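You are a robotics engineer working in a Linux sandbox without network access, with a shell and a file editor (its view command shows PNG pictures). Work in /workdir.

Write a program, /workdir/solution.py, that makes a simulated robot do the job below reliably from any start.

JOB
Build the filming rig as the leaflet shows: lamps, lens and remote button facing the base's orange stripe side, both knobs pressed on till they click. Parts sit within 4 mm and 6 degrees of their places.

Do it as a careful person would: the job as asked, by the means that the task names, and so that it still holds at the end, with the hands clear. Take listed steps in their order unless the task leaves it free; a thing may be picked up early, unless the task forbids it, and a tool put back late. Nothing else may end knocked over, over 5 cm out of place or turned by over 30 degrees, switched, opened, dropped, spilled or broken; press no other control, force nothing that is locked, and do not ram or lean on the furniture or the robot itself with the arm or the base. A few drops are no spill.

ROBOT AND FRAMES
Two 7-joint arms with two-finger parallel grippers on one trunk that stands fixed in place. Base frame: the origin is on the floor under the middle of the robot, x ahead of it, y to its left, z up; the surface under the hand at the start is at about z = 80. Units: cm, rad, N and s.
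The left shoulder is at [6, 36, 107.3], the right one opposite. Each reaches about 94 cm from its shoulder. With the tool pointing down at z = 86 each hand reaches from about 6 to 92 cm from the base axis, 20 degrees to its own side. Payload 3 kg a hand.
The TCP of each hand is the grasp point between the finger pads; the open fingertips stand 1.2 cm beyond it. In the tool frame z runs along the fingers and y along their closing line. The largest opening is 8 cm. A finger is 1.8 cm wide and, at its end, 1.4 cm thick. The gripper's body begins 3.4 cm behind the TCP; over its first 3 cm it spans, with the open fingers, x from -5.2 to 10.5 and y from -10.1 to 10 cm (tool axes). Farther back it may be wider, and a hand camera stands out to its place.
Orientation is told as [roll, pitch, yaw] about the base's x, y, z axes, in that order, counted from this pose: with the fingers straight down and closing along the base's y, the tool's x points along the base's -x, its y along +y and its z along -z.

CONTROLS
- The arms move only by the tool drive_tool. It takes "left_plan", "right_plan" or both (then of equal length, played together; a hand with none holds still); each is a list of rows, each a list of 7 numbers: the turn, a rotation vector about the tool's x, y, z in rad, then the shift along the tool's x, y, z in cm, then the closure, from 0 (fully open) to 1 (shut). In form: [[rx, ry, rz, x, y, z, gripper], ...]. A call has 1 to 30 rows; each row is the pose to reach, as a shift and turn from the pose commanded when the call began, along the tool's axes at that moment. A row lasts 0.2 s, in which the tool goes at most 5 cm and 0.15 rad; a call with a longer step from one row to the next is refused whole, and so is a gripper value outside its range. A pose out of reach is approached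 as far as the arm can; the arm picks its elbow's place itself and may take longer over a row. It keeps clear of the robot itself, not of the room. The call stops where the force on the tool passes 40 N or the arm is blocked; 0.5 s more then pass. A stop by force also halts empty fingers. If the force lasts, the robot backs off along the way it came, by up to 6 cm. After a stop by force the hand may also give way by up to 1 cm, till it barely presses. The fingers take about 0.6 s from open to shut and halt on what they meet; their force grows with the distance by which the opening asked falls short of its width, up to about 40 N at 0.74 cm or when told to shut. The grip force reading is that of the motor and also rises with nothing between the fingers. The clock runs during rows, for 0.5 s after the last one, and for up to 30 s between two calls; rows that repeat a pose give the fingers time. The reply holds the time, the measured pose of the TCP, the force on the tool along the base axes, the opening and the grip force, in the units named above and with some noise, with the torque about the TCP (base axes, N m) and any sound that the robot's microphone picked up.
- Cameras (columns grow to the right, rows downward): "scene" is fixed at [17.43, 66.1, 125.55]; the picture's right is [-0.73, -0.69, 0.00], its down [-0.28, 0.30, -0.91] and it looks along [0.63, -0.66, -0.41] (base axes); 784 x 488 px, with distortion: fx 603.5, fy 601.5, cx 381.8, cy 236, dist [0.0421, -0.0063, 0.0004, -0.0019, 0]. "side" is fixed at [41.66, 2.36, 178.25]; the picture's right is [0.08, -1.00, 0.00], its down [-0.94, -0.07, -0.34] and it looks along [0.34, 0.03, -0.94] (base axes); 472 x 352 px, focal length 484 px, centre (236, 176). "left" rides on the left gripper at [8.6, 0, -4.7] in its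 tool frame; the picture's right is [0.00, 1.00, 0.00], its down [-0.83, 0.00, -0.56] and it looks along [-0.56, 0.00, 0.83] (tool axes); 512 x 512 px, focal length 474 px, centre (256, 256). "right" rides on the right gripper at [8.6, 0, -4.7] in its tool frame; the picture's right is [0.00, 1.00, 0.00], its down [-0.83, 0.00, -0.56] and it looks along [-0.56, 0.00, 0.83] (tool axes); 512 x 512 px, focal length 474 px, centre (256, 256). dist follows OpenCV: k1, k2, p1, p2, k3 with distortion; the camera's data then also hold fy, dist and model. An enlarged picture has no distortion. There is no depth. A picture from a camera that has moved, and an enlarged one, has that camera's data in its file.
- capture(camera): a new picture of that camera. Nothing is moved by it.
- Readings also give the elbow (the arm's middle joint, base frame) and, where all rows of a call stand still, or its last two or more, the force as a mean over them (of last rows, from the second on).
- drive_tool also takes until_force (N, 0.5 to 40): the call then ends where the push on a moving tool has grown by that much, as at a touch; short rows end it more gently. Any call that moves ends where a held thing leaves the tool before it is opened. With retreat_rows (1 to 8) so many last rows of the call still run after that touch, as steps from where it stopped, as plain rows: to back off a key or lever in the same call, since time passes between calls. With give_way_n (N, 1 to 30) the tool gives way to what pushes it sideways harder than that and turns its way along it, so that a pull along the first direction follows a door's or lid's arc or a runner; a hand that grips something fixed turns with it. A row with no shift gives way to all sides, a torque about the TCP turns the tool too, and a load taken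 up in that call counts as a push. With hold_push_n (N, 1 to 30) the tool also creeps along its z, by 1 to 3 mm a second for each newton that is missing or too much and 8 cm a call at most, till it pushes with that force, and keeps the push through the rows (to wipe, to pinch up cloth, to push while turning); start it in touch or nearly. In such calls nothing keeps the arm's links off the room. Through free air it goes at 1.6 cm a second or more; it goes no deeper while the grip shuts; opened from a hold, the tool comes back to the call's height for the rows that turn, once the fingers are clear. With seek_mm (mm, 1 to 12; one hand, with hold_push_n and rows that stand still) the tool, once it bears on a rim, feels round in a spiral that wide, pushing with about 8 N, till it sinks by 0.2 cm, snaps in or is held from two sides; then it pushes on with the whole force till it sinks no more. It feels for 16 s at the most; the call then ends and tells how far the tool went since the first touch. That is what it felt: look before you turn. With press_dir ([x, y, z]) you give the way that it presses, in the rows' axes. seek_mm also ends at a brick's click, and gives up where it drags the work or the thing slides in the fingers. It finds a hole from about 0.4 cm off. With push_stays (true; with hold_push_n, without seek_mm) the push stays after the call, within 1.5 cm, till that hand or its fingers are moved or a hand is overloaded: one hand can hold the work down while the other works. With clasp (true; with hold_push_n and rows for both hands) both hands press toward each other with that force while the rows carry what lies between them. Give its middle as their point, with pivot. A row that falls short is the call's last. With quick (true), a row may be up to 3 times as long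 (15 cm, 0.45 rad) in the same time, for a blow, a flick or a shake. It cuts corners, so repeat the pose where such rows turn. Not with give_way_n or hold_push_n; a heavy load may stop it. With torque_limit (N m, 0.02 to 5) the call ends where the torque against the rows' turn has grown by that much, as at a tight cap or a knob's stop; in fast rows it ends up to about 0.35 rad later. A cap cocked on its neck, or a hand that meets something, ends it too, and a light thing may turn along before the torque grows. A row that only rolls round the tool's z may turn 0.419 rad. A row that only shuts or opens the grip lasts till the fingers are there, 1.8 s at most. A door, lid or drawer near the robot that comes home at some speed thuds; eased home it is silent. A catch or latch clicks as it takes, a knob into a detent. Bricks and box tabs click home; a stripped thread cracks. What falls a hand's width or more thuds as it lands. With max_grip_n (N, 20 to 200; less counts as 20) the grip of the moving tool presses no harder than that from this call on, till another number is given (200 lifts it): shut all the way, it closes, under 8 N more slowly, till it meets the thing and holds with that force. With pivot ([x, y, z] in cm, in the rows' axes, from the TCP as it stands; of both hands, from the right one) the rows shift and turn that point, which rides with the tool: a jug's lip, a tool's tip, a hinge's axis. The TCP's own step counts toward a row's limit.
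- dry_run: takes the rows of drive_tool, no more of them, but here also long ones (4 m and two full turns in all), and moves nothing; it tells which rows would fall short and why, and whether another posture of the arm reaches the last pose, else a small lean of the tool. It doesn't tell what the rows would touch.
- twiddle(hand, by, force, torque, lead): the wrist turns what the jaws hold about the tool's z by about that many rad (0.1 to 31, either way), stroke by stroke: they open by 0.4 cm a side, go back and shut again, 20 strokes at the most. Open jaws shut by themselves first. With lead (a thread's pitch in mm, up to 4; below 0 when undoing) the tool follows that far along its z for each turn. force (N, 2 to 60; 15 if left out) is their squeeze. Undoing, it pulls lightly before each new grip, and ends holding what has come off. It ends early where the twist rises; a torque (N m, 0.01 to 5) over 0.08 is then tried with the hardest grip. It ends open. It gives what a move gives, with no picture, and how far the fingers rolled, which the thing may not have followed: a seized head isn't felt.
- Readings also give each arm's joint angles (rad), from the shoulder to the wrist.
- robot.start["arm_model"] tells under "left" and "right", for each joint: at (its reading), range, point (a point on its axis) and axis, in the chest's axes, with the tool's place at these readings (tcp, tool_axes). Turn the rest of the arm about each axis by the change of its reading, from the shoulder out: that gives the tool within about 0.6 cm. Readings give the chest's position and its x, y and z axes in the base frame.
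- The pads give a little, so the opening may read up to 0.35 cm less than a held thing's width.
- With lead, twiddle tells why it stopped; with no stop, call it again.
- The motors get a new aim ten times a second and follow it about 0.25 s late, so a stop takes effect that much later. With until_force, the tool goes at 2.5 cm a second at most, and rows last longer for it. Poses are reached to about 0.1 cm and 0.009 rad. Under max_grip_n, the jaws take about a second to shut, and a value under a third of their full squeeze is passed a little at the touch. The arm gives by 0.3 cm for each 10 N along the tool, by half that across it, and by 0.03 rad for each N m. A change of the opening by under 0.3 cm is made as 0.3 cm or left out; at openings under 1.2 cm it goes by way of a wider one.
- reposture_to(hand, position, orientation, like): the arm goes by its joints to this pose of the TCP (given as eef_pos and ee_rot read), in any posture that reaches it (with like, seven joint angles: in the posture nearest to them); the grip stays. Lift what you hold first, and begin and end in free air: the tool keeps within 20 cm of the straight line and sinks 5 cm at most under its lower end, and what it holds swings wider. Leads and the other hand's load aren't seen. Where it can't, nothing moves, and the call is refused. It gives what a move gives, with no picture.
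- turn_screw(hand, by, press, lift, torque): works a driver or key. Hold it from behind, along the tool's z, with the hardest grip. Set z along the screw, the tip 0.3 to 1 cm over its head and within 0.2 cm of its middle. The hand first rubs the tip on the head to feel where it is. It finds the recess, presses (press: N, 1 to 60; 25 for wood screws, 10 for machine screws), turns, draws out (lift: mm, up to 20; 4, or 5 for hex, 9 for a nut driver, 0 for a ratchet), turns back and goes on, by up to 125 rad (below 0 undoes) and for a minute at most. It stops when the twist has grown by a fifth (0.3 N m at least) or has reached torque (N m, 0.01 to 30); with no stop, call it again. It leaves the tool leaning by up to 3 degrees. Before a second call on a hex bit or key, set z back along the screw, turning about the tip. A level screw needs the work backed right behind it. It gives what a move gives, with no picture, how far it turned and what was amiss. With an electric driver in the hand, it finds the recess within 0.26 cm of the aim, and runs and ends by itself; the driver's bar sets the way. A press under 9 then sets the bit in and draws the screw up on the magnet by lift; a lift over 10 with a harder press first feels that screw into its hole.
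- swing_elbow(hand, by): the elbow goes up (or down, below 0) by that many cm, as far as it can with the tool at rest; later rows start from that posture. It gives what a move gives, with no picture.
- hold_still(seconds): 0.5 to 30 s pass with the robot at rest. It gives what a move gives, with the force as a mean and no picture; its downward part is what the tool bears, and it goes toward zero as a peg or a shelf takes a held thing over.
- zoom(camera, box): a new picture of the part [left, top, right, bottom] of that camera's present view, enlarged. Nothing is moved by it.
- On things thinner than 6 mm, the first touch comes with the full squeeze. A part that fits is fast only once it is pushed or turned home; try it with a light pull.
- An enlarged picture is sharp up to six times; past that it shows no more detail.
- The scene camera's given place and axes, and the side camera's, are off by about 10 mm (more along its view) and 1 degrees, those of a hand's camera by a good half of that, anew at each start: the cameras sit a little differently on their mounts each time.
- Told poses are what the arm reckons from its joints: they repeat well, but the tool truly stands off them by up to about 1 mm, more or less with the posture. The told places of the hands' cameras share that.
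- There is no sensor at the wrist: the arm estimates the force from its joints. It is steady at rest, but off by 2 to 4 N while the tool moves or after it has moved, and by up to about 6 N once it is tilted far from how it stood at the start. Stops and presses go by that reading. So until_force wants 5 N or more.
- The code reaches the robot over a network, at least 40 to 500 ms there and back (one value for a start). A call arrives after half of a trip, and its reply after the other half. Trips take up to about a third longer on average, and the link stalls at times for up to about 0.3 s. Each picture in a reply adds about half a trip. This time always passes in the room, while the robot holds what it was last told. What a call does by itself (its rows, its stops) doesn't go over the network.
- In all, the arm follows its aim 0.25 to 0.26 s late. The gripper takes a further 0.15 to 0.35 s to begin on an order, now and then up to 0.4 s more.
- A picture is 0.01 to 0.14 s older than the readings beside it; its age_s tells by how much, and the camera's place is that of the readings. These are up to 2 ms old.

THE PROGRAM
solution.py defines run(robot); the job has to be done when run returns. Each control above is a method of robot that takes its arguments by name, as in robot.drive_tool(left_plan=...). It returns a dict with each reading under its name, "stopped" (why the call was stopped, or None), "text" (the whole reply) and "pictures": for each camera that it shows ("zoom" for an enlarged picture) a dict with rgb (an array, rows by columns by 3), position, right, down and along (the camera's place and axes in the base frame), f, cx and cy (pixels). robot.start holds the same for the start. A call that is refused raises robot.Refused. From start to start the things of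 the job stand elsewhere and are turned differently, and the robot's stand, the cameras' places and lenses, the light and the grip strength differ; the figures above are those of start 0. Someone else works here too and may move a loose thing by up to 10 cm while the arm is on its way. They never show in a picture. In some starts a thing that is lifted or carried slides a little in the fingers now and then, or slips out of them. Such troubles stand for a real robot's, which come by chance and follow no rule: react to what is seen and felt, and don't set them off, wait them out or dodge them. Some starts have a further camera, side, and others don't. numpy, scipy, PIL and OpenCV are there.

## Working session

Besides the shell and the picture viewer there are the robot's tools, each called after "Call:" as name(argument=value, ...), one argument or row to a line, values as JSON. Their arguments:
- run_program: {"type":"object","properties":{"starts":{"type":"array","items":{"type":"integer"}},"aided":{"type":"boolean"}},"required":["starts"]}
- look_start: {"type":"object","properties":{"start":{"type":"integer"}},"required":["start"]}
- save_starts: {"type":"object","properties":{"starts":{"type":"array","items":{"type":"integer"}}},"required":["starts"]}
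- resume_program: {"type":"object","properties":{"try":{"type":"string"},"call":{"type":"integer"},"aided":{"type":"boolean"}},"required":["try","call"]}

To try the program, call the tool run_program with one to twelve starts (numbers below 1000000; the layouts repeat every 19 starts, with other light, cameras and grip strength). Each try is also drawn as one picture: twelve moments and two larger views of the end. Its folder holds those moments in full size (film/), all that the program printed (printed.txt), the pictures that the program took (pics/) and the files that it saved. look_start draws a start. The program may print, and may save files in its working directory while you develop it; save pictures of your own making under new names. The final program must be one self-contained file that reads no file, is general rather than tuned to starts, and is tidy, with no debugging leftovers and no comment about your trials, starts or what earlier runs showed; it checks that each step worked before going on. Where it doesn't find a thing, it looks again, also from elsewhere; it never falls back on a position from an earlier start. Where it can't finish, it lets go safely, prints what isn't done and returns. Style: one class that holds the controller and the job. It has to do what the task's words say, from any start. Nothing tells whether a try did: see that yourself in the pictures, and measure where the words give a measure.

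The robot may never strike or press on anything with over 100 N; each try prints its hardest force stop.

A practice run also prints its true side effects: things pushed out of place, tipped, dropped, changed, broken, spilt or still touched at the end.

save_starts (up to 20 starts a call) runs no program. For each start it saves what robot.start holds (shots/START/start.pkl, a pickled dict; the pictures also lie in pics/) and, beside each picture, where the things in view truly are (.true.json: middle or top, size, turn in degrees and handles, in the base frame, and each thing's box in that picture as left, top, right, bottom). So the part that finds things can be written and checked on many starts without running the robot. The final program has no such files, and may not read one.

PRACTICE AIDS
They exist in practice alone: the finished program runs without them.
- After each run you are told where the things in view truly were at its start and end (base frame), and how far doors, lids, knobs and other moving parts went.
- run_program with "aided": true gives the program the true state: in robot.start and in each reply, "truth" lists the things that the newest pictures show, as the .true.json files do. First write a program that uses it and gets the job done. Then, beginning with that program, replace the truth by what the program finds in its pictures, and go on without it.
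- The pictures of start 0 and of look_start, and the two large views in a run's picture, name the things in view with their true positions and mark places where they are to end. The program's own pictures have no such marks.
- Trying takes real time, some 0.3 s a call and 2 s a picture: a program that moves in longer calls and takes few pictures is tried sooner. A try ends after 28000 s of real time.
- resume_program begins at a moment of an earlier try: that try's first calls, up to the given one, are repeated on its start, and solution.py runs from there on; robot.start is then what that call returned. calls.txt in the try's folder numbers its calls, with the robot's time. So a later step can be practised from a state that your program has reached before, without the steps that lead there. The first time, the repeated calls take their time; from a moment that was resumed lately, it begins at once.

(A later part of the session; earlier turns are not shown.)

```bash
cd /workdir; ls -R runs/002_start0; cat runs/002_start0/calls.txt; cut -c1-600 runs/002_start0/printed.txt
```

```text
runs/002_start0:
calls.txt
film
film.png
pics
printed.txt
solution.py

runs/002_start0/film:
00_0s.png
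01_0s.png
02_0s.png
03_0s.png
04_0s.png
05_0s.png
06_2s.png
07_2s.png
08_2s.png
09_2s.png
10_2s.png
11_2s.png

runs/002_start0/pics:
000_left.json
000_left.png
000_right.json
000_right.png
000_scene.json
000_scene.png
000_side.json
000_side.png
001_zoom.json
001_zoom.png
002_zoom.json
002_zoom.png
003_zoom.json
003_zoom.png
004_zoom.json
004_zoom.png
005_zoom.json
005_zoom.png
006_zoom.json
006_zoom.png
007_zoom.json
007_zoom.png
008_zoom.json
008_zoom.png
009_zoom.json
009_zoom.png
1 0.2 s zoom
2 0.5 s zoom
3 0.6 s zoom
4 0.7 s zoom
5 0.9 s zoom
6 1.0 s zoom
7 1.1 s zoom
8 1.3 s zoom
9 1.4 s zoom
10 2.2 s drive_tool
/workdir/runs/002_start0 ['Refused', 'start']
a zoom (352, 472, 3) {'position': array([ 41.66,   2.36, 178.25]), 'right': array([ 0.0789, -0.9969,  0.    ]), 'down': array([-0.936 , -0.0741, -0.344 ]), 'along': array([ 0.343 ,  0.0271, -0.939 ]), 'f': 992.3, 'cx': 197.0, 'cy': 361.2, 'age_s': 0.028}
a zoom (352, 472, 3) {'position': array([ 41.66,   2.36, 178.25]), 'right': array([ 0.0789, -0.9969,  0.    ]), 'down': array([-0.936 , -0.0741, -0.344 ]), 'along': array([ 0.343 ,  0.0271, -0.939 ]), 'f': 1891.2, 'cx': 376.8, 'cy': 688.4, 'age_s': 0.024}
a zoom (352, 472, 3) {'position': array([ 41.66,   2.36, 178.25]), 'right': array([ 0.0789, -0.9969,  0.    ]), 'down': array([-0.936 , -0.0741, -0.344 ]), 'along': array([ 0.343 ,  0.0271, -0.939 ]), 'f': 1891.2, 'cx': -53.4, 'cy': 688.4, 'age_s': 0.02}
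a zoom (352, 472, 3) {'position': array([ 41.66,   2.36, 178.25]), 'right': array([ 0.0789, -0.9969,  0.    ]), 'down': array([-0.936 , -0.0741, -0.344 ]), 'along': array([ 0.343 ,  0.0271, -0.939 ]), 'f': 1891.2, 'cx': 376.8, 'cy': 531.9, 'age_s': 0.04}
a zoom (352, 472, 3) {'position': array([ 41.66,   2.36, 178.25]), 'right': array([ 0.0789, -0.9969,  0.    ]), 'down': array([-0.936 , -0.0741, -0.344 ]), 'along': array([ 0.343 ,  0.0271, -0.939 ]), 'f': 1891.2, 'cx': -53.4, 'cy': 531.9, 'age_s': 0.036}
a zoom (488, 784, 3) {'position': array([ 17.43,  66.1 , 125.55]), 'right': array([-0.7277, -0.6859,  0.    ]), 'down': array([-0.2801,  0.2972, -0.9128]), 'along': array([ 0.6261, -0.6643, -0.4084]), 'f': 1471.8, 'cx': 685.7, 'cy': 405.0, 'age_s': 0.027}
a zoom (488, 784, 3) {'position': array([ 17.43,  66.1 , 125.55]), 'right': array([-0.7277, -0.6859,  0.    ]), 'down': array([-0.2801,  0.2972, -0.9128]), 'along': array([ 0.6261, -0.6643, -0.4084]), 'f': 1340.8, 'cx': 714.8, 'cy': 57.9, 'age_s': 0.024}
a zoom (488, 784, 3) {'position': array([ 17.43,  66.1 , 125.55]), 'right': array([-0.7277, -0.6859,  0.    ]), 'down': array([-0.2801,  0.2972, -0.9128]), 'along': array([ 0.6261, -0.6643, -0.4084]), 'f': 2260.5, 'cx': -49.6, 'cy': 285.5, 'age_s': 0.03}
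a zoom (352, 472, 3) {'position': array([ 41.66,   2.36, 178.25]), 'right': array([ 0.0789, -0.9969,  0.    ]), 'down': array([-0.936 , -0.0741, -0.344 ]), 'along': array([ 0.343 ,  0.0271, -0.939 ]), 'f': 1342.6, 'cx': 211.0, 'cy': 164.9, 'age_s': 0.041}
2.78 times; it has an f, cx and cy of its own
time_s: 2.2
left_eef_pos: [58.03, 36.92, 114.65]
left_ee_rot: [0.0, -0.002, 0.0]
left_contact_force: [0.9, -0.8, -0.3]
left_torque: [0.15, -0.09, -0.11]
left_grip_width: 8.02
left_gripper_force: 0.0
left_joint angles: [-0.012, -0.127, -0.005, 2.021, 0.0, 1.248, -0.017]
left_elbow: [10.21, 36.08, 139.69]
right_eef_pos: [58.59, -22.3, 111.8]
right_ee_rot: [0.0, 0.0, 0.0]
right_contact_force: [1.0, 0.4, -0.6]
right_torque: [-0.09, 0.12, -0.01]
right_grip_width: 8.02
right_gripper_force: 0.0
right_joint angles: [0.171, -0.045, 0.082, 1.998, 0.003, 1.187, 0.251]
right_elbow: [12.62, -34.2, 139.2]
left joints allow a turn about the tool's z of: [3.665, -2.094]
chest position: [-0.0, 0.0, 107.31]
chest axes: [[1.0, 0.0, -0.0001], [0.0, 1.0, 0.0], [0.0001, 0.0, 1.0]]
{'stopped': None, 'time_s': 2.2, 'left_eef_pos': [58.03, 36.92, 114.65], 'left_ee_rot': [0.0, -0.002, 0.0], 'left_contact_force': [0.9, -0.8, -0.3], 'left_torque': [0.15, -0.09, -0.11], 'left_grip_width': 8.02, 'left_gripper_force': 0.0, 'left_joint angles': [-0.012, -0.127, -0.005, 2.021, 0.0, 1.248, -0.017], 'left_elbow': [10.21, 36.08, 139.69], 'right_eef_pos': [58.59, -22.3, 111.8], 'right_ee_rot': [0.0, 0.0, 0.0], 'right_contact_force': [1.0, 0.4, -0.6], 'right_torque': [-0.09, 0.12, -0.01], 'right_grip_width': 8.02, 'right_gripper_force': 0.0, 'right_joint angles': [0.171, -0.045, 0.082,
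```

View /workdir/runs/002_start0/film.png

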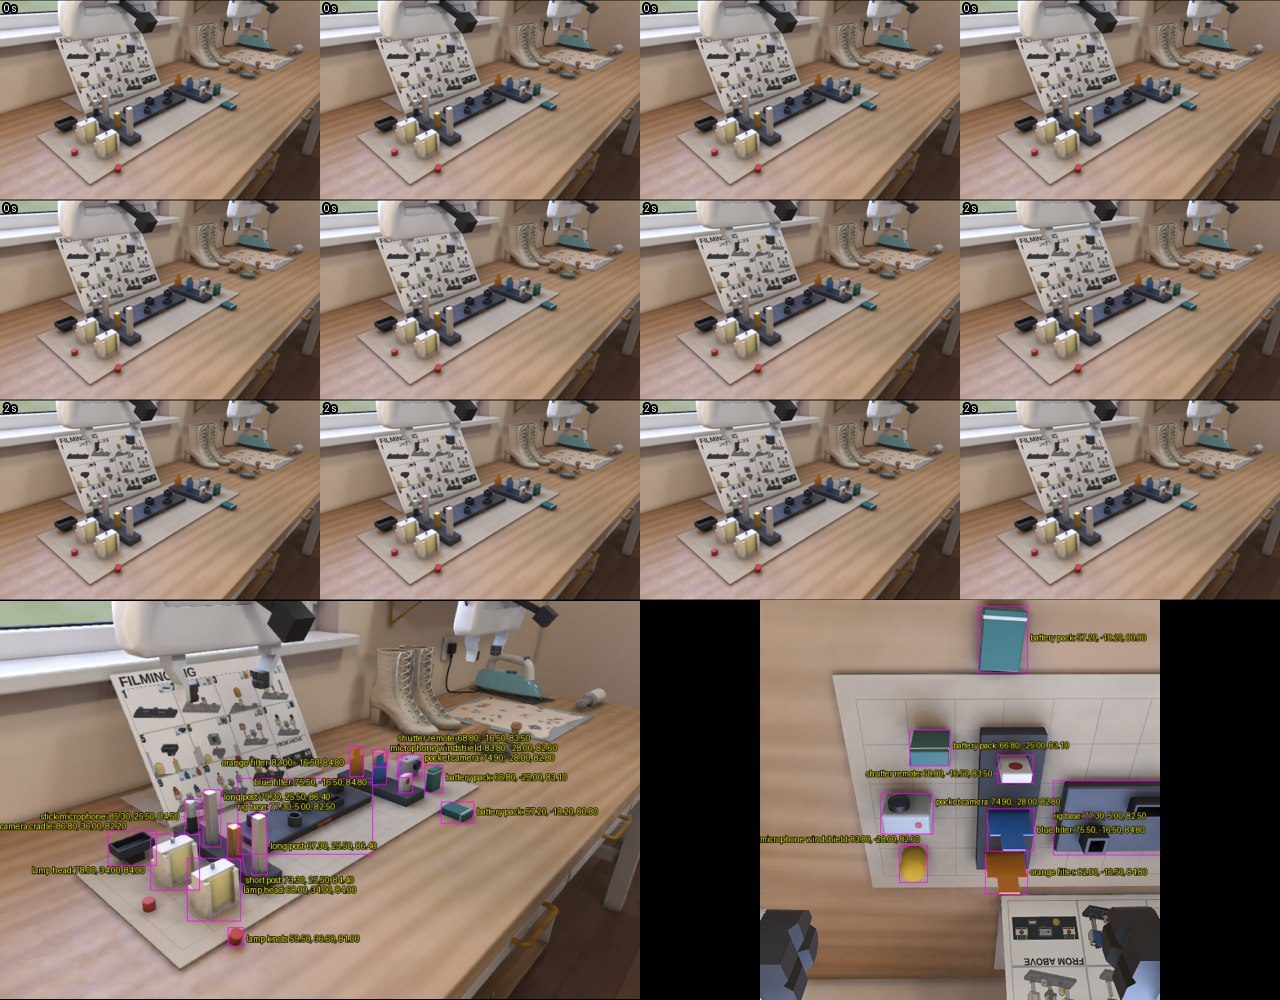

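```bash
cd /workdir; mkdir -p v; cat > mont.py <<'E'
import sys, cv2, numpy as np
def mont(files,out,cols=2,scale=1.0,label=True):
    ims=[cv2.imread(f) if isinstance(f,str) else f for f in files]
    ims=[cv2.resize(i,None,fx=scale,fy=scale,interpolation=cv2.INTER_CUBIC if scale>1 else cv2.INTER_AREA) for i in ims]
    H=max(i.shape[0] for i in ims);W=max(i.shape[1] for i in ims)
    rows=(len(ims)+cols-1)//cols
    M=np.zeros((H*rows,W*cols,3),np.uint8)
    for k,i in enumerate(ims):
        y,x=k//cols*H,k%cols*W
        M[y:y+i.shape[0],x:x+i.shape[1]]=i
        if label and isinstance(files[k],str): cv2.putText(M,files[k].split('/')[-1][:-4],(x+3,y+12),0,.45,(0,255,255),1)
    cv2.imwrite(out,M)
if __name__=='__main__':
    mont(sys.argv[4:],sys.argv[1],int(sys.argv[2]),float(sys.argv[3]))
E
python3 mont.py v/a.png 2 1.6 runs/002_start0/pics/00[2-5]_zoom.png;python3 mont.py v/b.png 2 1 runs/002_start0/pics/00[6-9]_zoom.png
```

```text
(no output)
```

View /workdir/v/a.png

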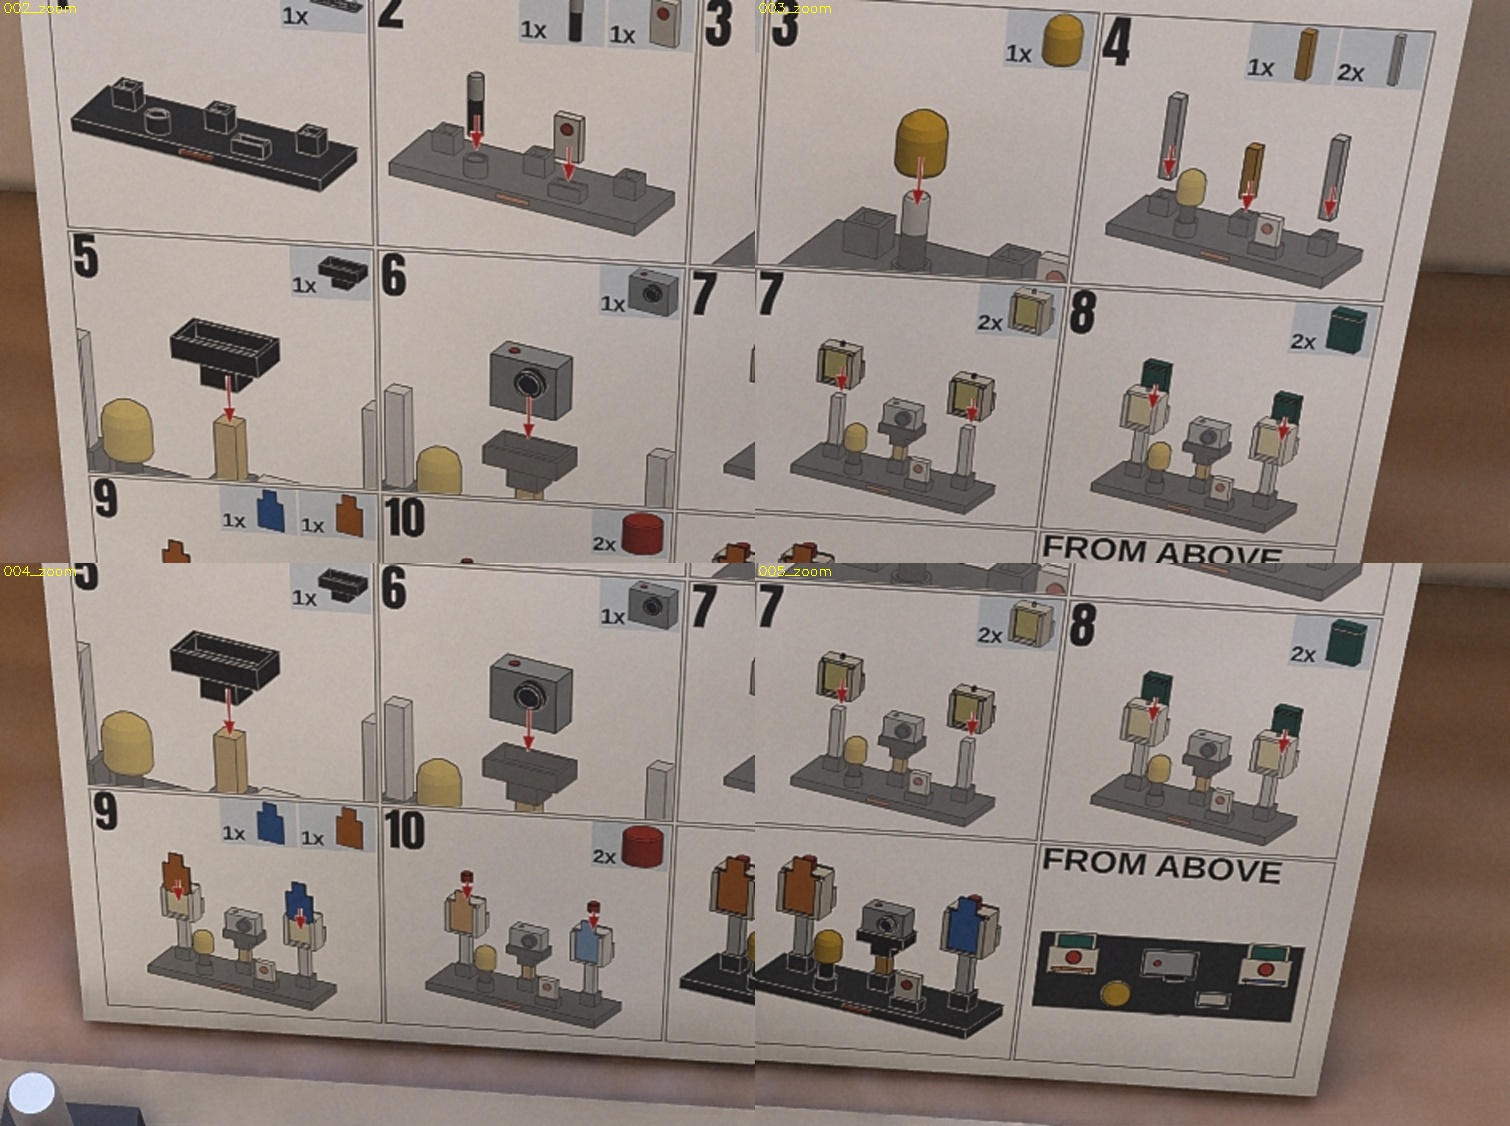

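View /workdir/v/b.png

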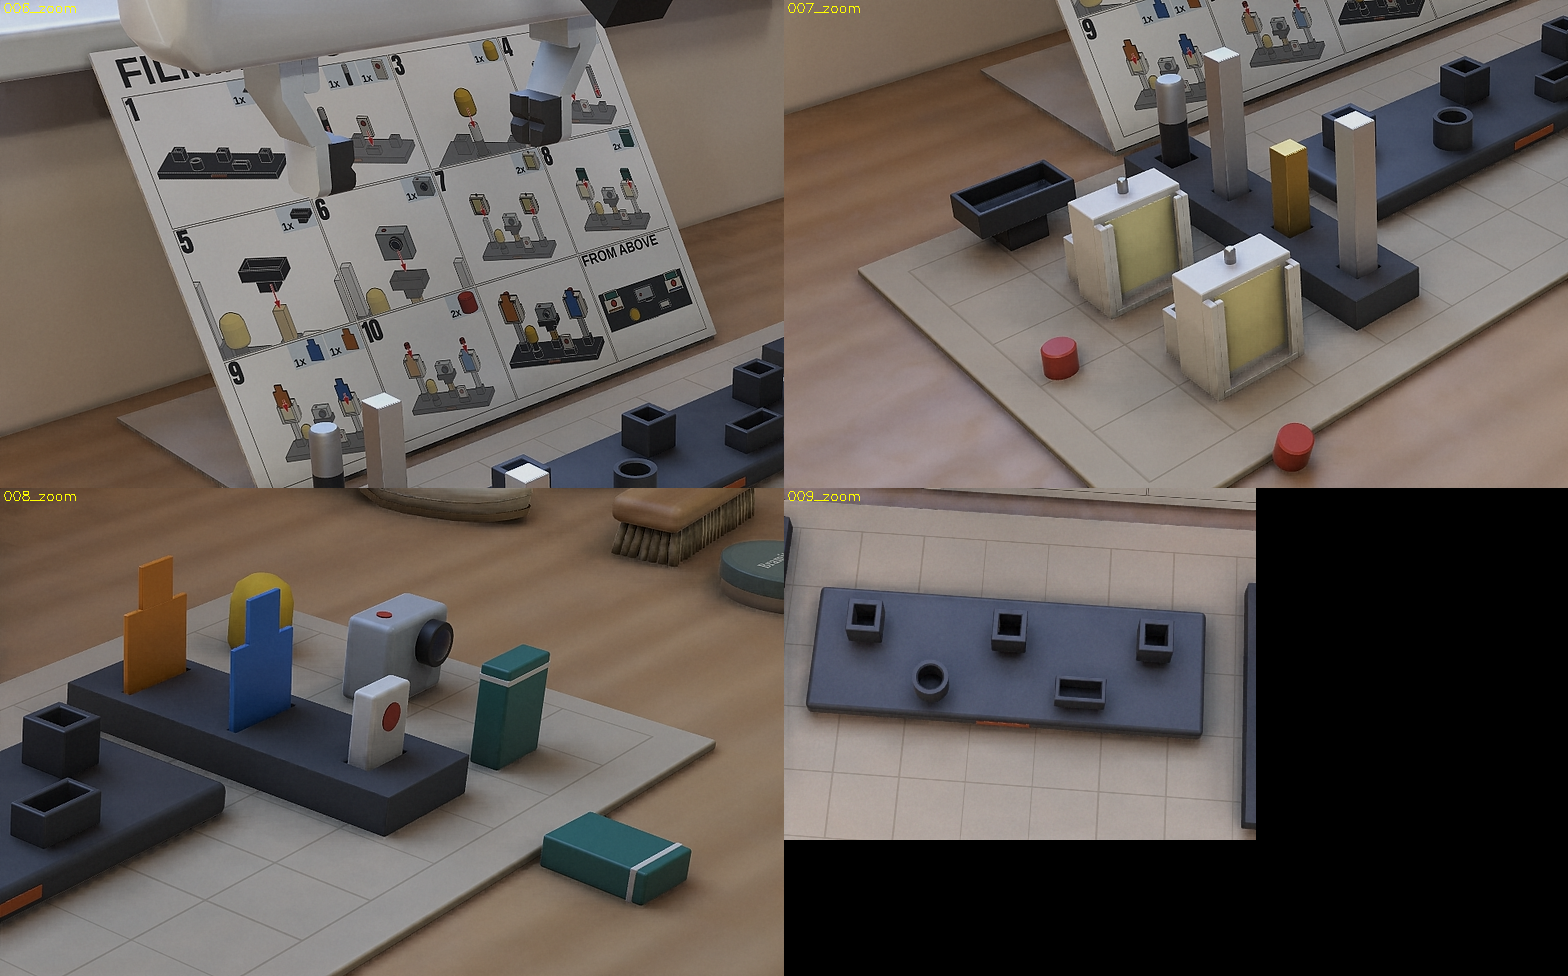

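```bash
cd /workdir; python3 mont.py v/a.png 4 0.85 $(for i in 0 1 2 3 4 5 6 7 8 9 10 11 12 13 14 15 16 17 18; do echo shots/$i/pics/000_side.png; done);python3 mont.py v/b.png 4 0.55 $(for i in 0 1 2 3 4 5 6 7 8 9 10 11 12 13 14 15 16 17 18; do echo shots/$i/pics/000_scene.png; done)
```

```text
(no output)
```

View /workdir/v/a.png

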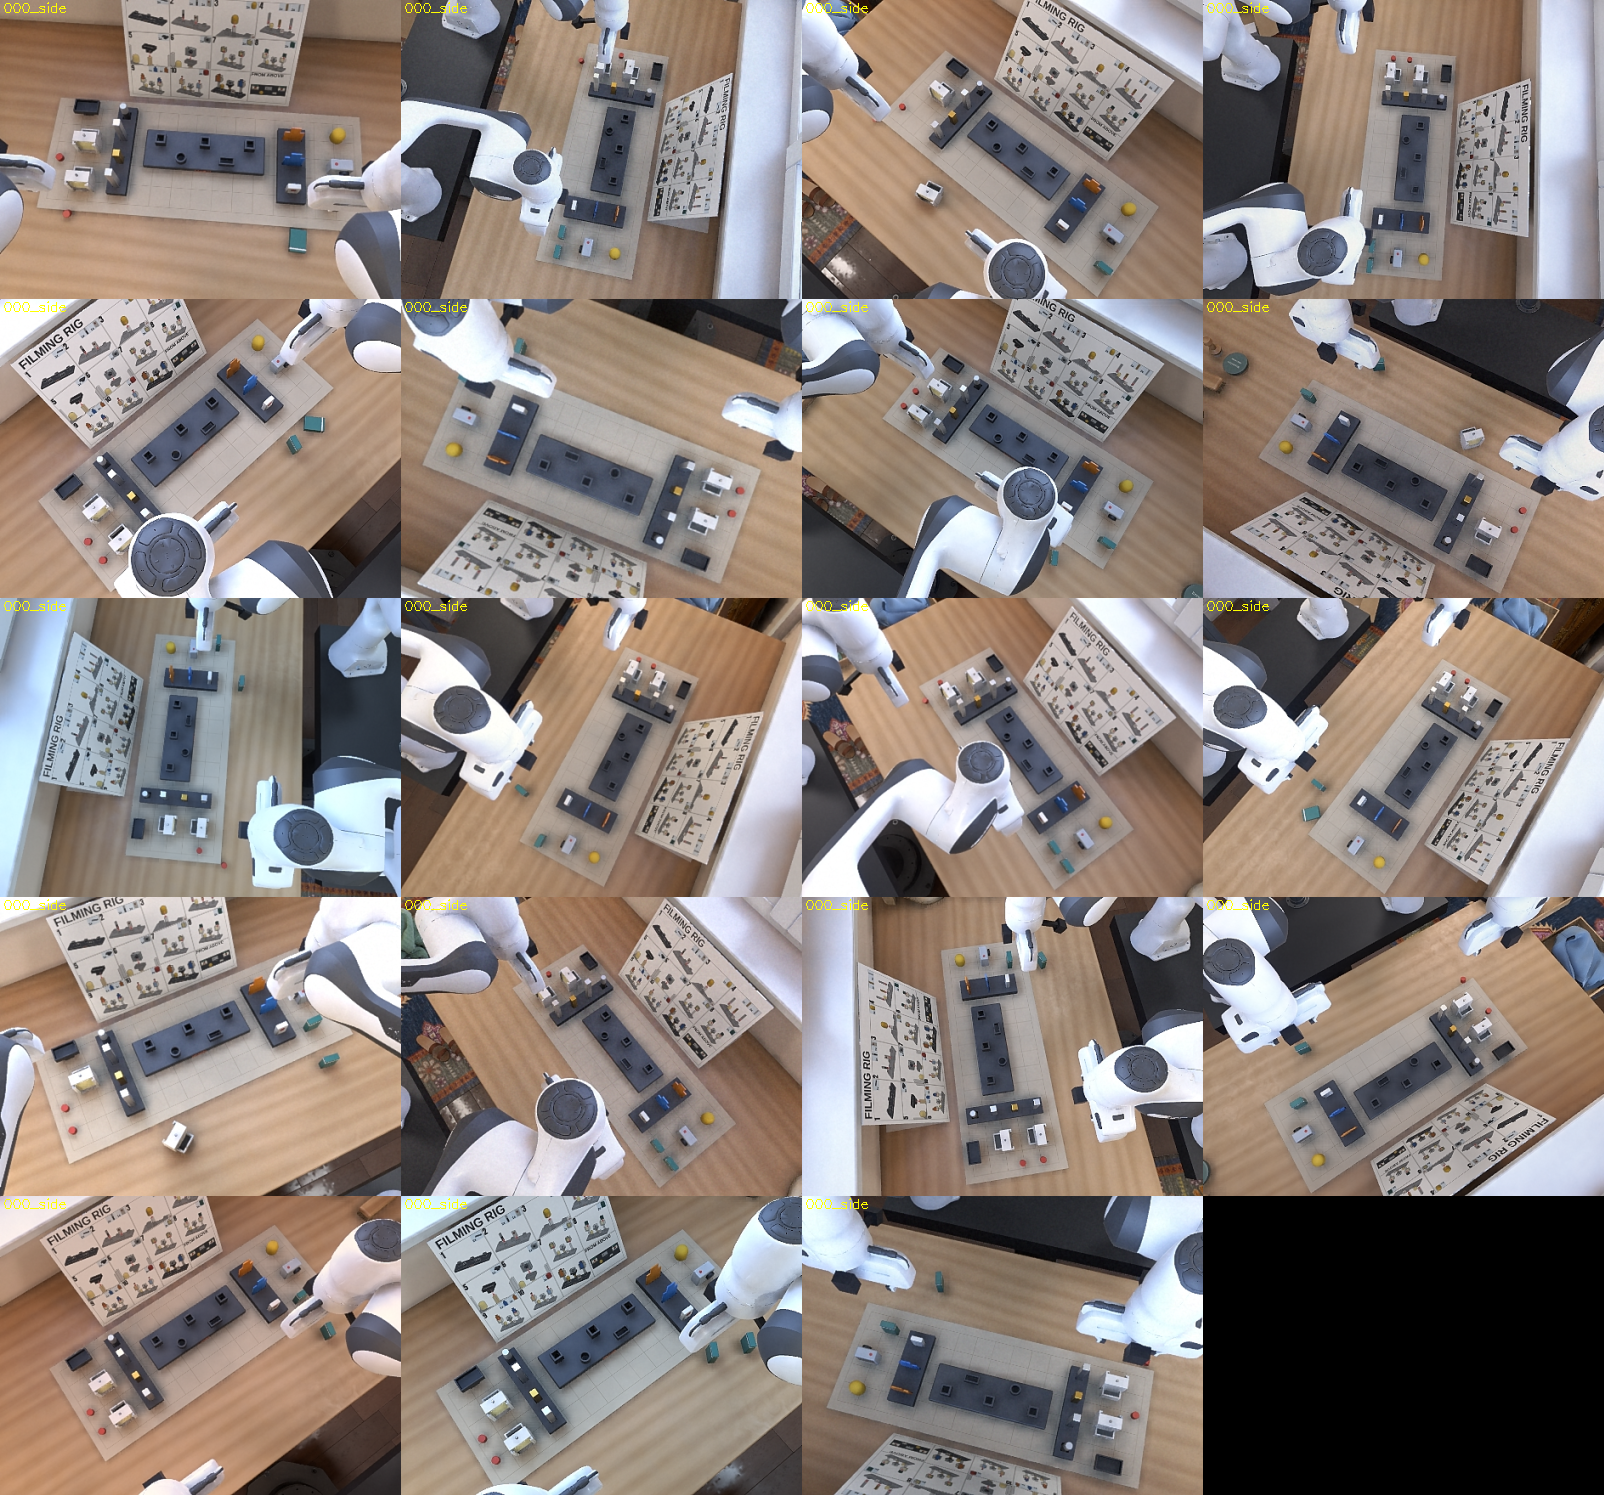

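View /workdir/v/b.png

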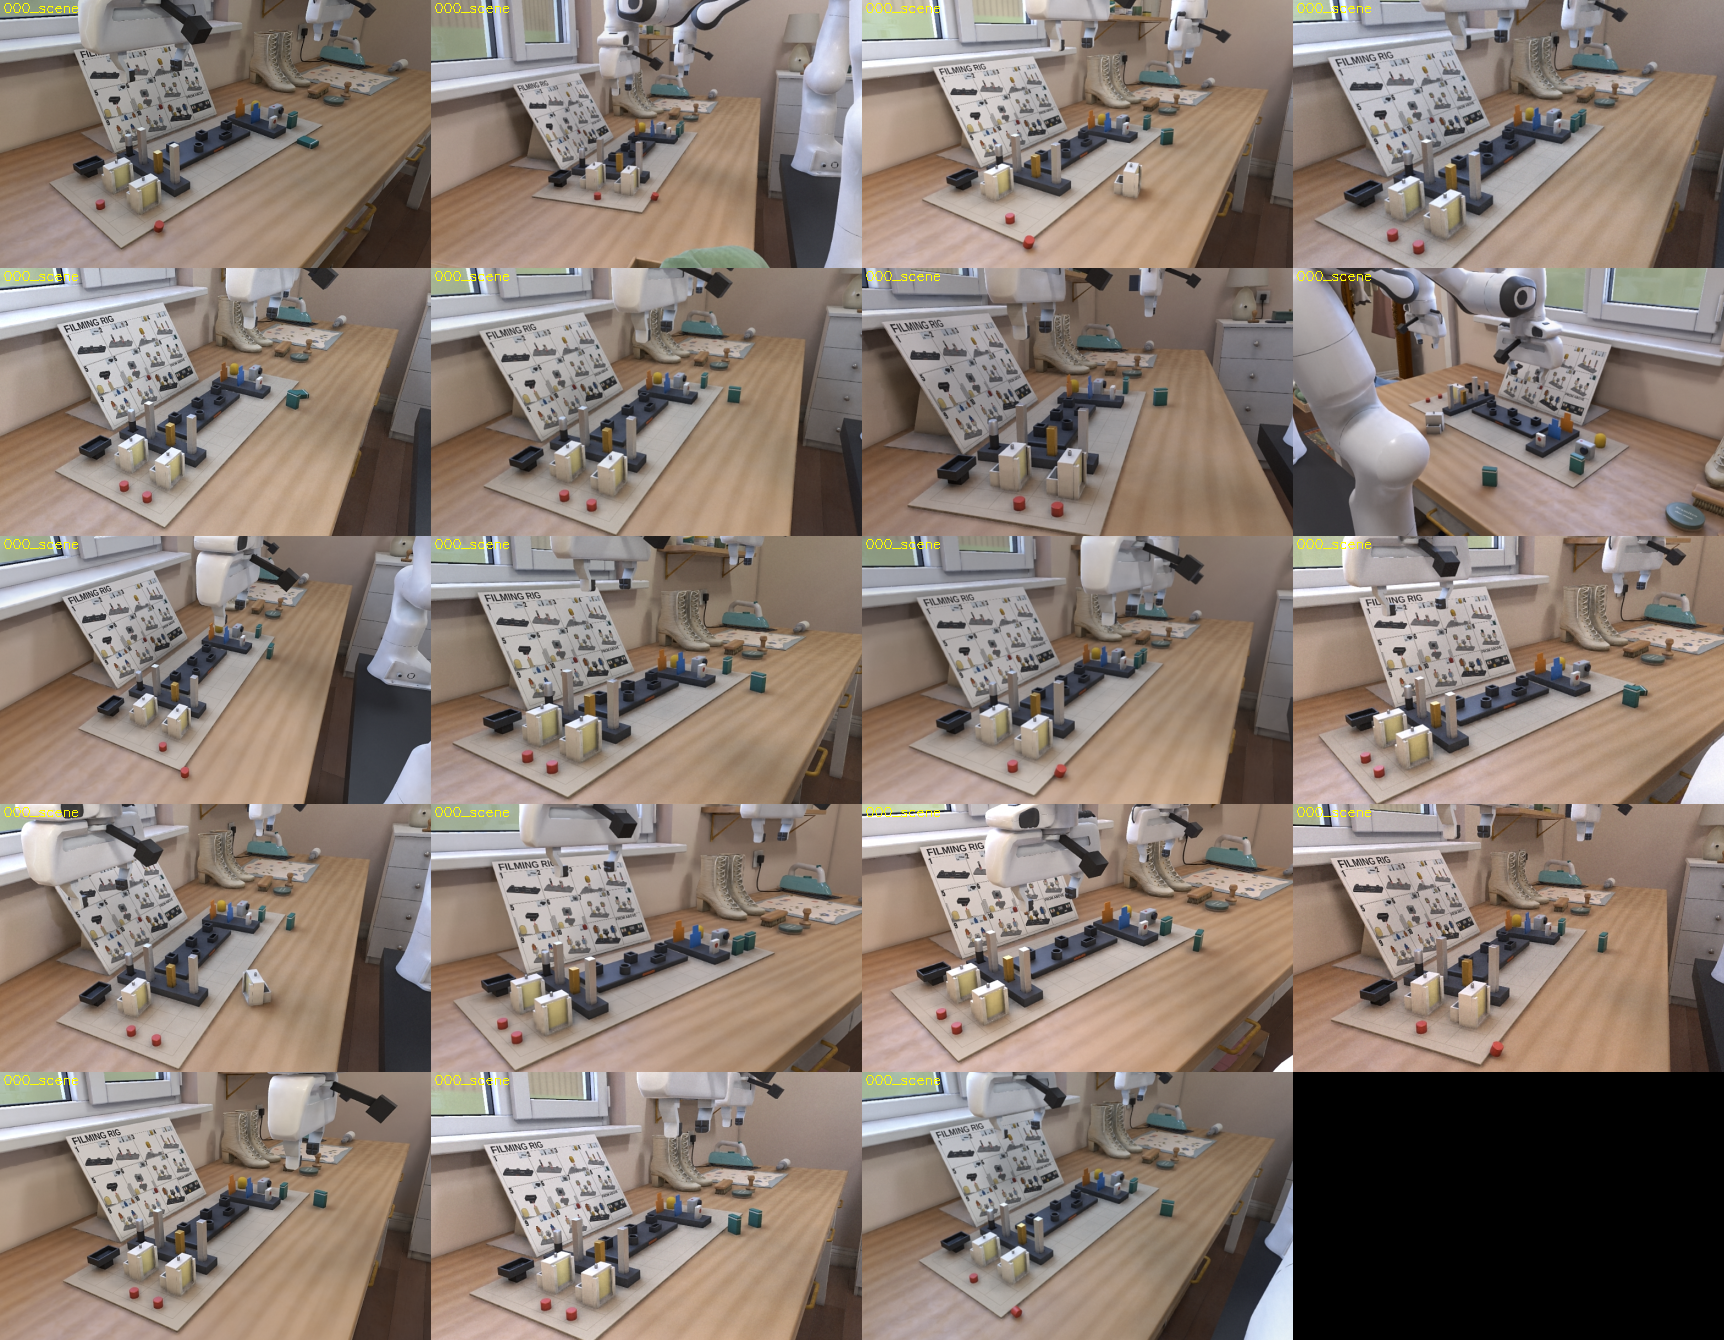

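```bash
mkdir -p /workdir/dev; cd /workdir; cat > dev/lib.py <<'E'
import numpy as np, pickle, cv2
from scipy.spatial.transform import Rotation as Rot
R0=np.diag([-1.,1,-1])
def T(R=np.eye(3),p=(0,0,0)):
    M=np.eye(4);M[:3,:3]=R;M[:3,3]=p;return M
def rpy(r,p,y): return Rot.from_euler('xyz',[r,p,y],degrees=True).as_matrix()@R0
def inv(M): return T(M[:3,:3].T,-M[:3,:3].T@M[:3,3])
CAM=T(np.array([[0,1,0],[-.8264,0,-.563],[-.563,0,.8264]]).T,[8.6,0,-4.7])
class Bot:
    def __init__(s,robot):
        s.r=robot;s.last=robot.start;s.grip={'left':0.,'right':0.};s.log=[]
    def pose(s,h):
        return T(Rot.from_euler('xyz',s.last[h+'_ee_rot']).as_matrix()@R0,s.last[h+'_eef_pos'])
    def rows(s,h,way,speed=4.5,turn=.14,grip=None):
        A=s.pose(h);Ai=inv(A);out=[];P=A
        g=s.grip[h] if grip is None else grip
        for B in way:
            rv=Rot.from_matrix(P[:3,:3].T@B[:3,:3]).as_rotvec()
            n=max(1,int(np.ceil(max(np.linalg.norm(B[:3,3]-P[:3,3])/speed,np.linalg.norm(rv)/turn))))
            for k in range(1,n+1):
                M=Ai@T(P[:3,:3]@Rot.from_rotvec(rv*k/n).as_matrix(),P[:3,3]+(B[:3,3]-P[:3,3])*k/n)
                out.append([*Rot.from_matrix(M[:3,:3]).as_rotvec(),*M[:3,3],g])
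            P=B
        return [[float(v) for v in r] for r in out]
    def move(s,h,*way,speed=4.5,grip=None,verbose=False,**kw):
        if grip is not None: s.grip[h]=grip
        for B in way:
            while True:
                rows=s.rows(h,[B],speed)
                s.last=s.r.drive_tool(**{h+'_plan':rows[:30]},**kw)
                if s.last['stopped'] or len(rows)<=30: break
            e=inv(B)@s.pose(h)
            print(h,'at',s.last[h+'_eef_pos'],'err',e[:3,3].round(2),Rot.from_matrix(e[:3,:3]).as_rotvec().round(3),'F',s.last[h+'_contact_force'],'w',s.last[h+'_grip_width'],s.last['stopped'],s.last.get('sound',''))
            if verbose: print(s.last['text'])
        return s.last
    def jaws(s,h,width,**kw):
        s.grip[h]=float(np.clip(1-width/8,0,1))
        s.last=s.r.drive_tool(**{h+'_plan':[[0,0,0,0,0,0,s.grip[h]]]},**kw)
        print(h,'jaws',width,s.last[h+'_grip_width'],s.last[h+'_gripper_force'],s.last['stopped'])
    def shot(s,cam,box=None,tag=''):
        r=s.r.capture(camera=cam) if box is None else s.r.zoom(camera=cam,box=[float(b) for b in box])
        p=dict(list(r['pictures'].values())[0]);p['cam']=cam;p['tag']=tag
        if 'left_eef_pos' in r: s.last=r
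        p['tool']={h:s.pose(h) for h in('left','right')};p['width']={h:s.last[h+'_grip_width'] for h in('left','right')}
        p['q']={h:s.last[h+'_joint angles'] for h in('left','right')}
        p['truth']=r.get('truth')
        s.log.append(p);return p
    def zoom_at(s,h,pt,half,tag=''):
        C=s.pose(h)@CAM;v=inv(C)@np.r_[pt,1];u=256+474*v[:2]/v[2];r=min(474*half/v[2],255)
        u=np.clip(u,r,512-r)
        return s.shot(h,[u[0]-r,u[1]-r,u[0]+r,u[1]+r],tag)
    def save(s): pickle.dump(s.log,open('log.pkl','wb'))
def view(pt,R,dist):
    """tool pose with orientation R whose camera looks at pt from dist"""
    C=R@CAM[:3,:3];c=np.array(pt)-C[:,2]*dist
    return T(R,c-R@CAM[:3,3])
E
cat > solution.py <<'E'
import sys; sys.path.insert(0,'/workdir/dev')
from lib import *
def run(robot):
    b=Bot(robot)
    B=np.array([67.3,5,80.5])
    try:
        r=robot.capture(camera='left'); print(r.keys(), r['text'])
        b.move('right',T(rpy(0,0,0),[50,-40,112]))
        for k,(o,d) in enumerate([((0,0,0),32),((0,15,40),32),((0,15,-45),32),((0,25,-90),32),((0,-15,0),34)]):
            b.move('left',view(B+[0,0,2],rpy(*o),d))
            b.shot('left',tag='base')
            for y in(-10,0,10): b.zoom_at('left',B+[0,y,2],6.5,'base')
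        for k,(o,d) in enumerate([((0,0,0),30),((0,10,50),30),((0,15,-60),30),((0,30,-130),30)]):
            b.move('left',view(B+[0,28,4],rpy(*o),d))
            b.shot('left',tag='L')
            for p,hf in(([-9.3,29,3.5],5),([9.5,31,2],4.2),([8,20.5,4],4.5),([-7,20.5,6],7),([-10,36,1],2.5)): b.zoom_at('left',B+p,hf,'L')
        b.move('left',T(rpy(0,0,0),[50,40,112]))
        for k,(o,d) in enumerate([((0,0,0),28),((0,10,-50),28),((0,15,60),28),((0,30,95),28)]):
            b.move('right',view(B+[0,-27,3],rpy(*o),d))
            b.shot('right',tag='R')
            for p,hf in(([-8.5,-21.5,3],3.8),([1.5,-21.5,4],7),([-2.4,-33,2.3],4.2),([6.5,-33,2],3.2),([-10.5,-30,2.6],4)): b.zoom_at('right',B+p,hf,'R')
    finally: b.save()
E
```

```text
(no output)
```

Call:
run_program(
  starts=[3],
)

```text
start 3: the program ran to its end; ended at 79 s after 84 calls; force stops 0; side effects: none; picture: runs/003_start3/film.png
truly, at the start (base frame, cm): rig base middle [67.3, 5.0, 82.5], turned -90.0 degrees; long post middle [57.3, 25.5, 86.4], turned -90.0 degrees; long post middle [69.3, 25.5, 86.4], turned -90.0 degrees; short post middle [63.3, 25.5, 84.4], turned -90.0 degrees; lamp head middle [58.0, 34.0, 84.0], turned -90.0 degrees; battery pack middle [56.8, -25.0, 83.1], turned -90.0 degrees; orange filter middle [72.0, -16.5, 84.8], turned -90.0 degrees; lamp head middle [68.0, 34.0, 84.0], turned -90.0 degrees; battery pack middle [56.8, -31.0, 83.1], turned -90.0 degrees; blue filter middle [65.5, -16.5, 84.8], turned -90.0 degrees; camera cradle middle [76.8, 36.0, 82.2], turned -90.0 degrees; pocket camera middle [64.9, -28.0, 82.8], turned -90.0 degrees; stick microphone middle [75.3, 25.5, 84.5], turned -90.0 degrees; microphone windshield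 middle [73.8, -28.0, 82.6], turned -90.0 degrees; shutter remote middle [58.8, -16.5, 83.5], turned -90.0 degrees; lamp knob middle [57.3, 41.0, 81.2], turned -90.0 degrees
truly, at the end (base frame, cm): rig base middle [67.3, 5.0, 82.5], turned -90.0 degrees; long post middle [57.3, 25.5, 86.4], turned -90.0 degrees; long post middle [69.3, 25.5, 86.4], turned -90.0 degrees; short post middle [63.3, 25.5, 84.4], turned -90.0 degrees; lamp head middle [58.0, 34.0, 84.0], turned -90.0 degrees; battery pack middle [56.8, -25.0, 83.1], turned -90.0 degrees; orange filter middle [72.0, -16.5, 84.8], turned -90.0 degrees; lamp head middle [68.0, 34.0, 84.0], turned -90.0 degrees; battery pack middle [56.8, -31.0, 83.1], turned -90.0 degrees; blue filter middle [65.5, -16.5, 84.8], turned -90.0 degrees; camera cradle middle [76.8, 36.0, 82.2], turned -90.0 degrees; pocket camera middle [64.9, -28.0, 82.8], turned -90.0 degrees; stick microphone middle [75.3, 25.5, 84.5], turned -90.0 degrees; microphone windshield middle [73.8, -28.0, 82.6], turned -90.0 degrees; shutter remote middle [58.8, -16.5, 83.5], turned -90.0 degrees; lamp knob middle [57.3, 41.0, 81.2], turned -90.0 degrees
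dict_keys(['stopped', 'text', 'taken', 'pictures']) taken
right at [49.97, -40.05, 112.02] err [ 0.03 -0.05 -0.02] [-0.004  0.     0.   ] F [0.2, -0.9, -1.0] w 7.99 None 
left at [57.89, 5.13, 104.23] err [-0.01  0.13  0.01] [0. 0. 0.] F [0.9, -1.1, 1.1] w 7.99 None 
left at [64.58, 2.72, 105.94] err [0.08 0.   0.02] [-0.001 -0.005  0.002] F [1.2, -0.9, 0.3] w 7.99 None 
left at [64.85, 7.3, 105.96] err [-0.1  -0.11 -0.05] [ 0.007  0.    -0.001] F [0.8, -0.3, 0.1] w 7.99 None 
left at [67.35, 4.33, 106.22] err [ 0.    0.05 -0.04] [-0.004 -0.     0.004] F [0.5, 1.8, 1.0] w 7.99 None 
left at [50.97, 5.04, 102.31] err [0.1  0.04 0.04] [-0.    -0.    -0.008] F [-0.9, -1.2, 1.1] w 7.99 None 
left at [59.11, 32.94, 104.68] err [-0.1  -0.06 -0.09] [-0.001 -0.     0.007] F [-0.9, -0.8, 1.3] w 7.99 None 
left at [64.28, 29.44, 105.71] err [-0.01  0.03  0.01] [-0.002 -0.006 -0.01 ] F [0.4, 0.0, 2.1] w 7.99 None 
left at [66.04, 35.41, 106.04] err [-0.09  0.11 -0.01] [ 0.002 -0.005  0.009] F [0.2, -0.6, 0.3] w 7.99 None 
left at [65.43, 30.78, 106.02] err [-0.04 -0.01  0.  ] [0.004 0.001 0.   ] F [-0.3, 0.8, -0.1] w 7.99 None 
left at [49.98, 39.98, 111.98] err [ 0.02 -0.02  0.02] [ 0.007 -0.003 -0.003] F [1.3, -0.9, 0.4] w 7.99 None 
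right at [60.07, -21.9, 102.0] err [ 0.07  0.1  -0.06] [0.002 0.002 0.002] F [-0.8, -0.7, 0.3] w 7.99 None 
right at [64.87, -19.09, 102.83] err [-0.07  0.01  0.06] [-0.003 -0.002 -0.006] F [0.0, -1.0, 0.1] w 7.99 None 
right at [66.29, -23.86, 103.17] err [-0.03 -0.06 -0.01] [-0.001  0.002 -0.004] F [-1.6, -0.5, 0.0] w 7.99 None 
right at [66.98, -19.01, 103.01] err [-0.01  0.06  0.04] [-0.001  0.     0.001] F [-2.0, -2.1, -0.4] w 7.99 None
```

```bash
cd /workdir; ls runs; cat runs/*start3/printed.txt | cut -c1-400
```

```text
002_start0
003_start3
dict_keys(['stopped', 'text', 'taken', 'pictures']) taken
right at [49.97, -40.05, 112.02] err [ 0.03 -0.05 -0.02] [-0.004  0.     0.   ] F [0.2, -0.9, -1.0] w 7.99 None 
left at [57.89, 5.13, 104.23] err [-0.01  0.13  0.01] [0. 0. 0.] F [0.9, -1.1, 1.1] w 7.99 None 
left at [64.58, 2.72, 105.94] err [0.08 0.   0.02] [-0.001 -0.005  0.002] F [1.2, -0.9, 0.3] w 7.99 None 
left at [64.85, 7.3, 105.96] err [-0.1  -0.11 -0.05] [ 0.007  0.    -0.001] F [0.8, -0.3, 0.1] w 7.99 None 
left at [67.35, 4.33, 106.22] err [ 0.    0.05 -0.04] [-0.004 -0.     0.004] F [0.5, 1.8, 1.0] w 7.99 None 
left at [50.97, 5.04, 102.31] err [0.1  0.04 0.04] [-0.    -0.    -0.008] F [-0.9, -1.2, 1.1] w 7.99 None 
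left at [59.11, 32.94, 104.68] err [-0.1  -0.06 -0.09] [-0.001 -0.     0.007] F [-0.9, -0.8, 1.3] w 7.99 None 
left at [64.28, 29.44, 105.71] err [-0.01  0.03  0.01] [-0.002 -0.006 -0.01 ] F [0.4, 0.0, 2.1] w 7.99 None 
left at [66.04, 35.41, 106.04] err [-0.09  0.11 -0.01] [ 0.002 -0.005  0.009] F [0.2, -0.6, 0.3] w 7.99 None 
left at [65.43, 30.78, 106.02] err [-0.04 -0.01  0.  ] [0.004 0.001 0.   ] F [-0.3, 0.8, -0.1] w 7.99 None 
left at [49.98, 39.98, 111.98] err [ 0.02 -0.02  0.02] [ 0.007 -0.003 -0.003] F [1.3, -0.9, 0.4] w 7.99 None 
right at [60.07, -21.9, 102.0] err [ 0.07  0.1  -0.06] [0.002 0.002 0.002] F [-0.8, -0.7, 0.3] w 7.99 None 
right at [64.87, -19.09, 102.83] err [-0.07  0.01  0.06] [-0.003 -0.002 -0.006] F [0.0, -1.0, 0.1] w 7.99 None 
right at [66.29, -23.86, 103.17] err [-0.03 -0.06 -0.01] [-0.001  0.002 -0.004] F [-1.6, -0.5, 0.0] w 7.99 None 
right at [66.98, -19.01, 103.01] err [-0.01  0.06  0.04] [-0.001  0.     0.001] F [-2.0, -2.1, -0.4] w 7.99 None 
```

```bash
cd /workdir; cat > dev/lm.py <<'E'
import sys,pickle,cv2,glob
sys.path.insert(0,'/workdir')
from mont import mont
run=glob.glob(f'/workdir/runs/{int(sys.argv[1]):03d}_*')[0]
L=pickle.load(open(run+'/log.pkl','rb'))
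idx=eval('list(%s)'%sys.argv[5])
ims=[]
for i in idx:
    im=L[i]['rgb'][...,::-1].copy();cv2.putText(im,str(i),(3,16),0,.6,(0,255,255),2);ims.append(im)
mont(ims,sys.argv[2],int(sys.argv[3]),float(sys.argv[4]))
E
python3 dev/lm.py 3 v/a.png 4 0.8 "range(0,12)"; python3 dev/lm.py 3 v/b.png 4 0.9 "[21,27,33,39,22,28,34,40,23,35,41,25]";  python3 dev/lm.py 3 v/c.png 4 0.9 "[45,51,46,52,47,53,59,65,48,66,49,61]"
```

```text
(no output)
```

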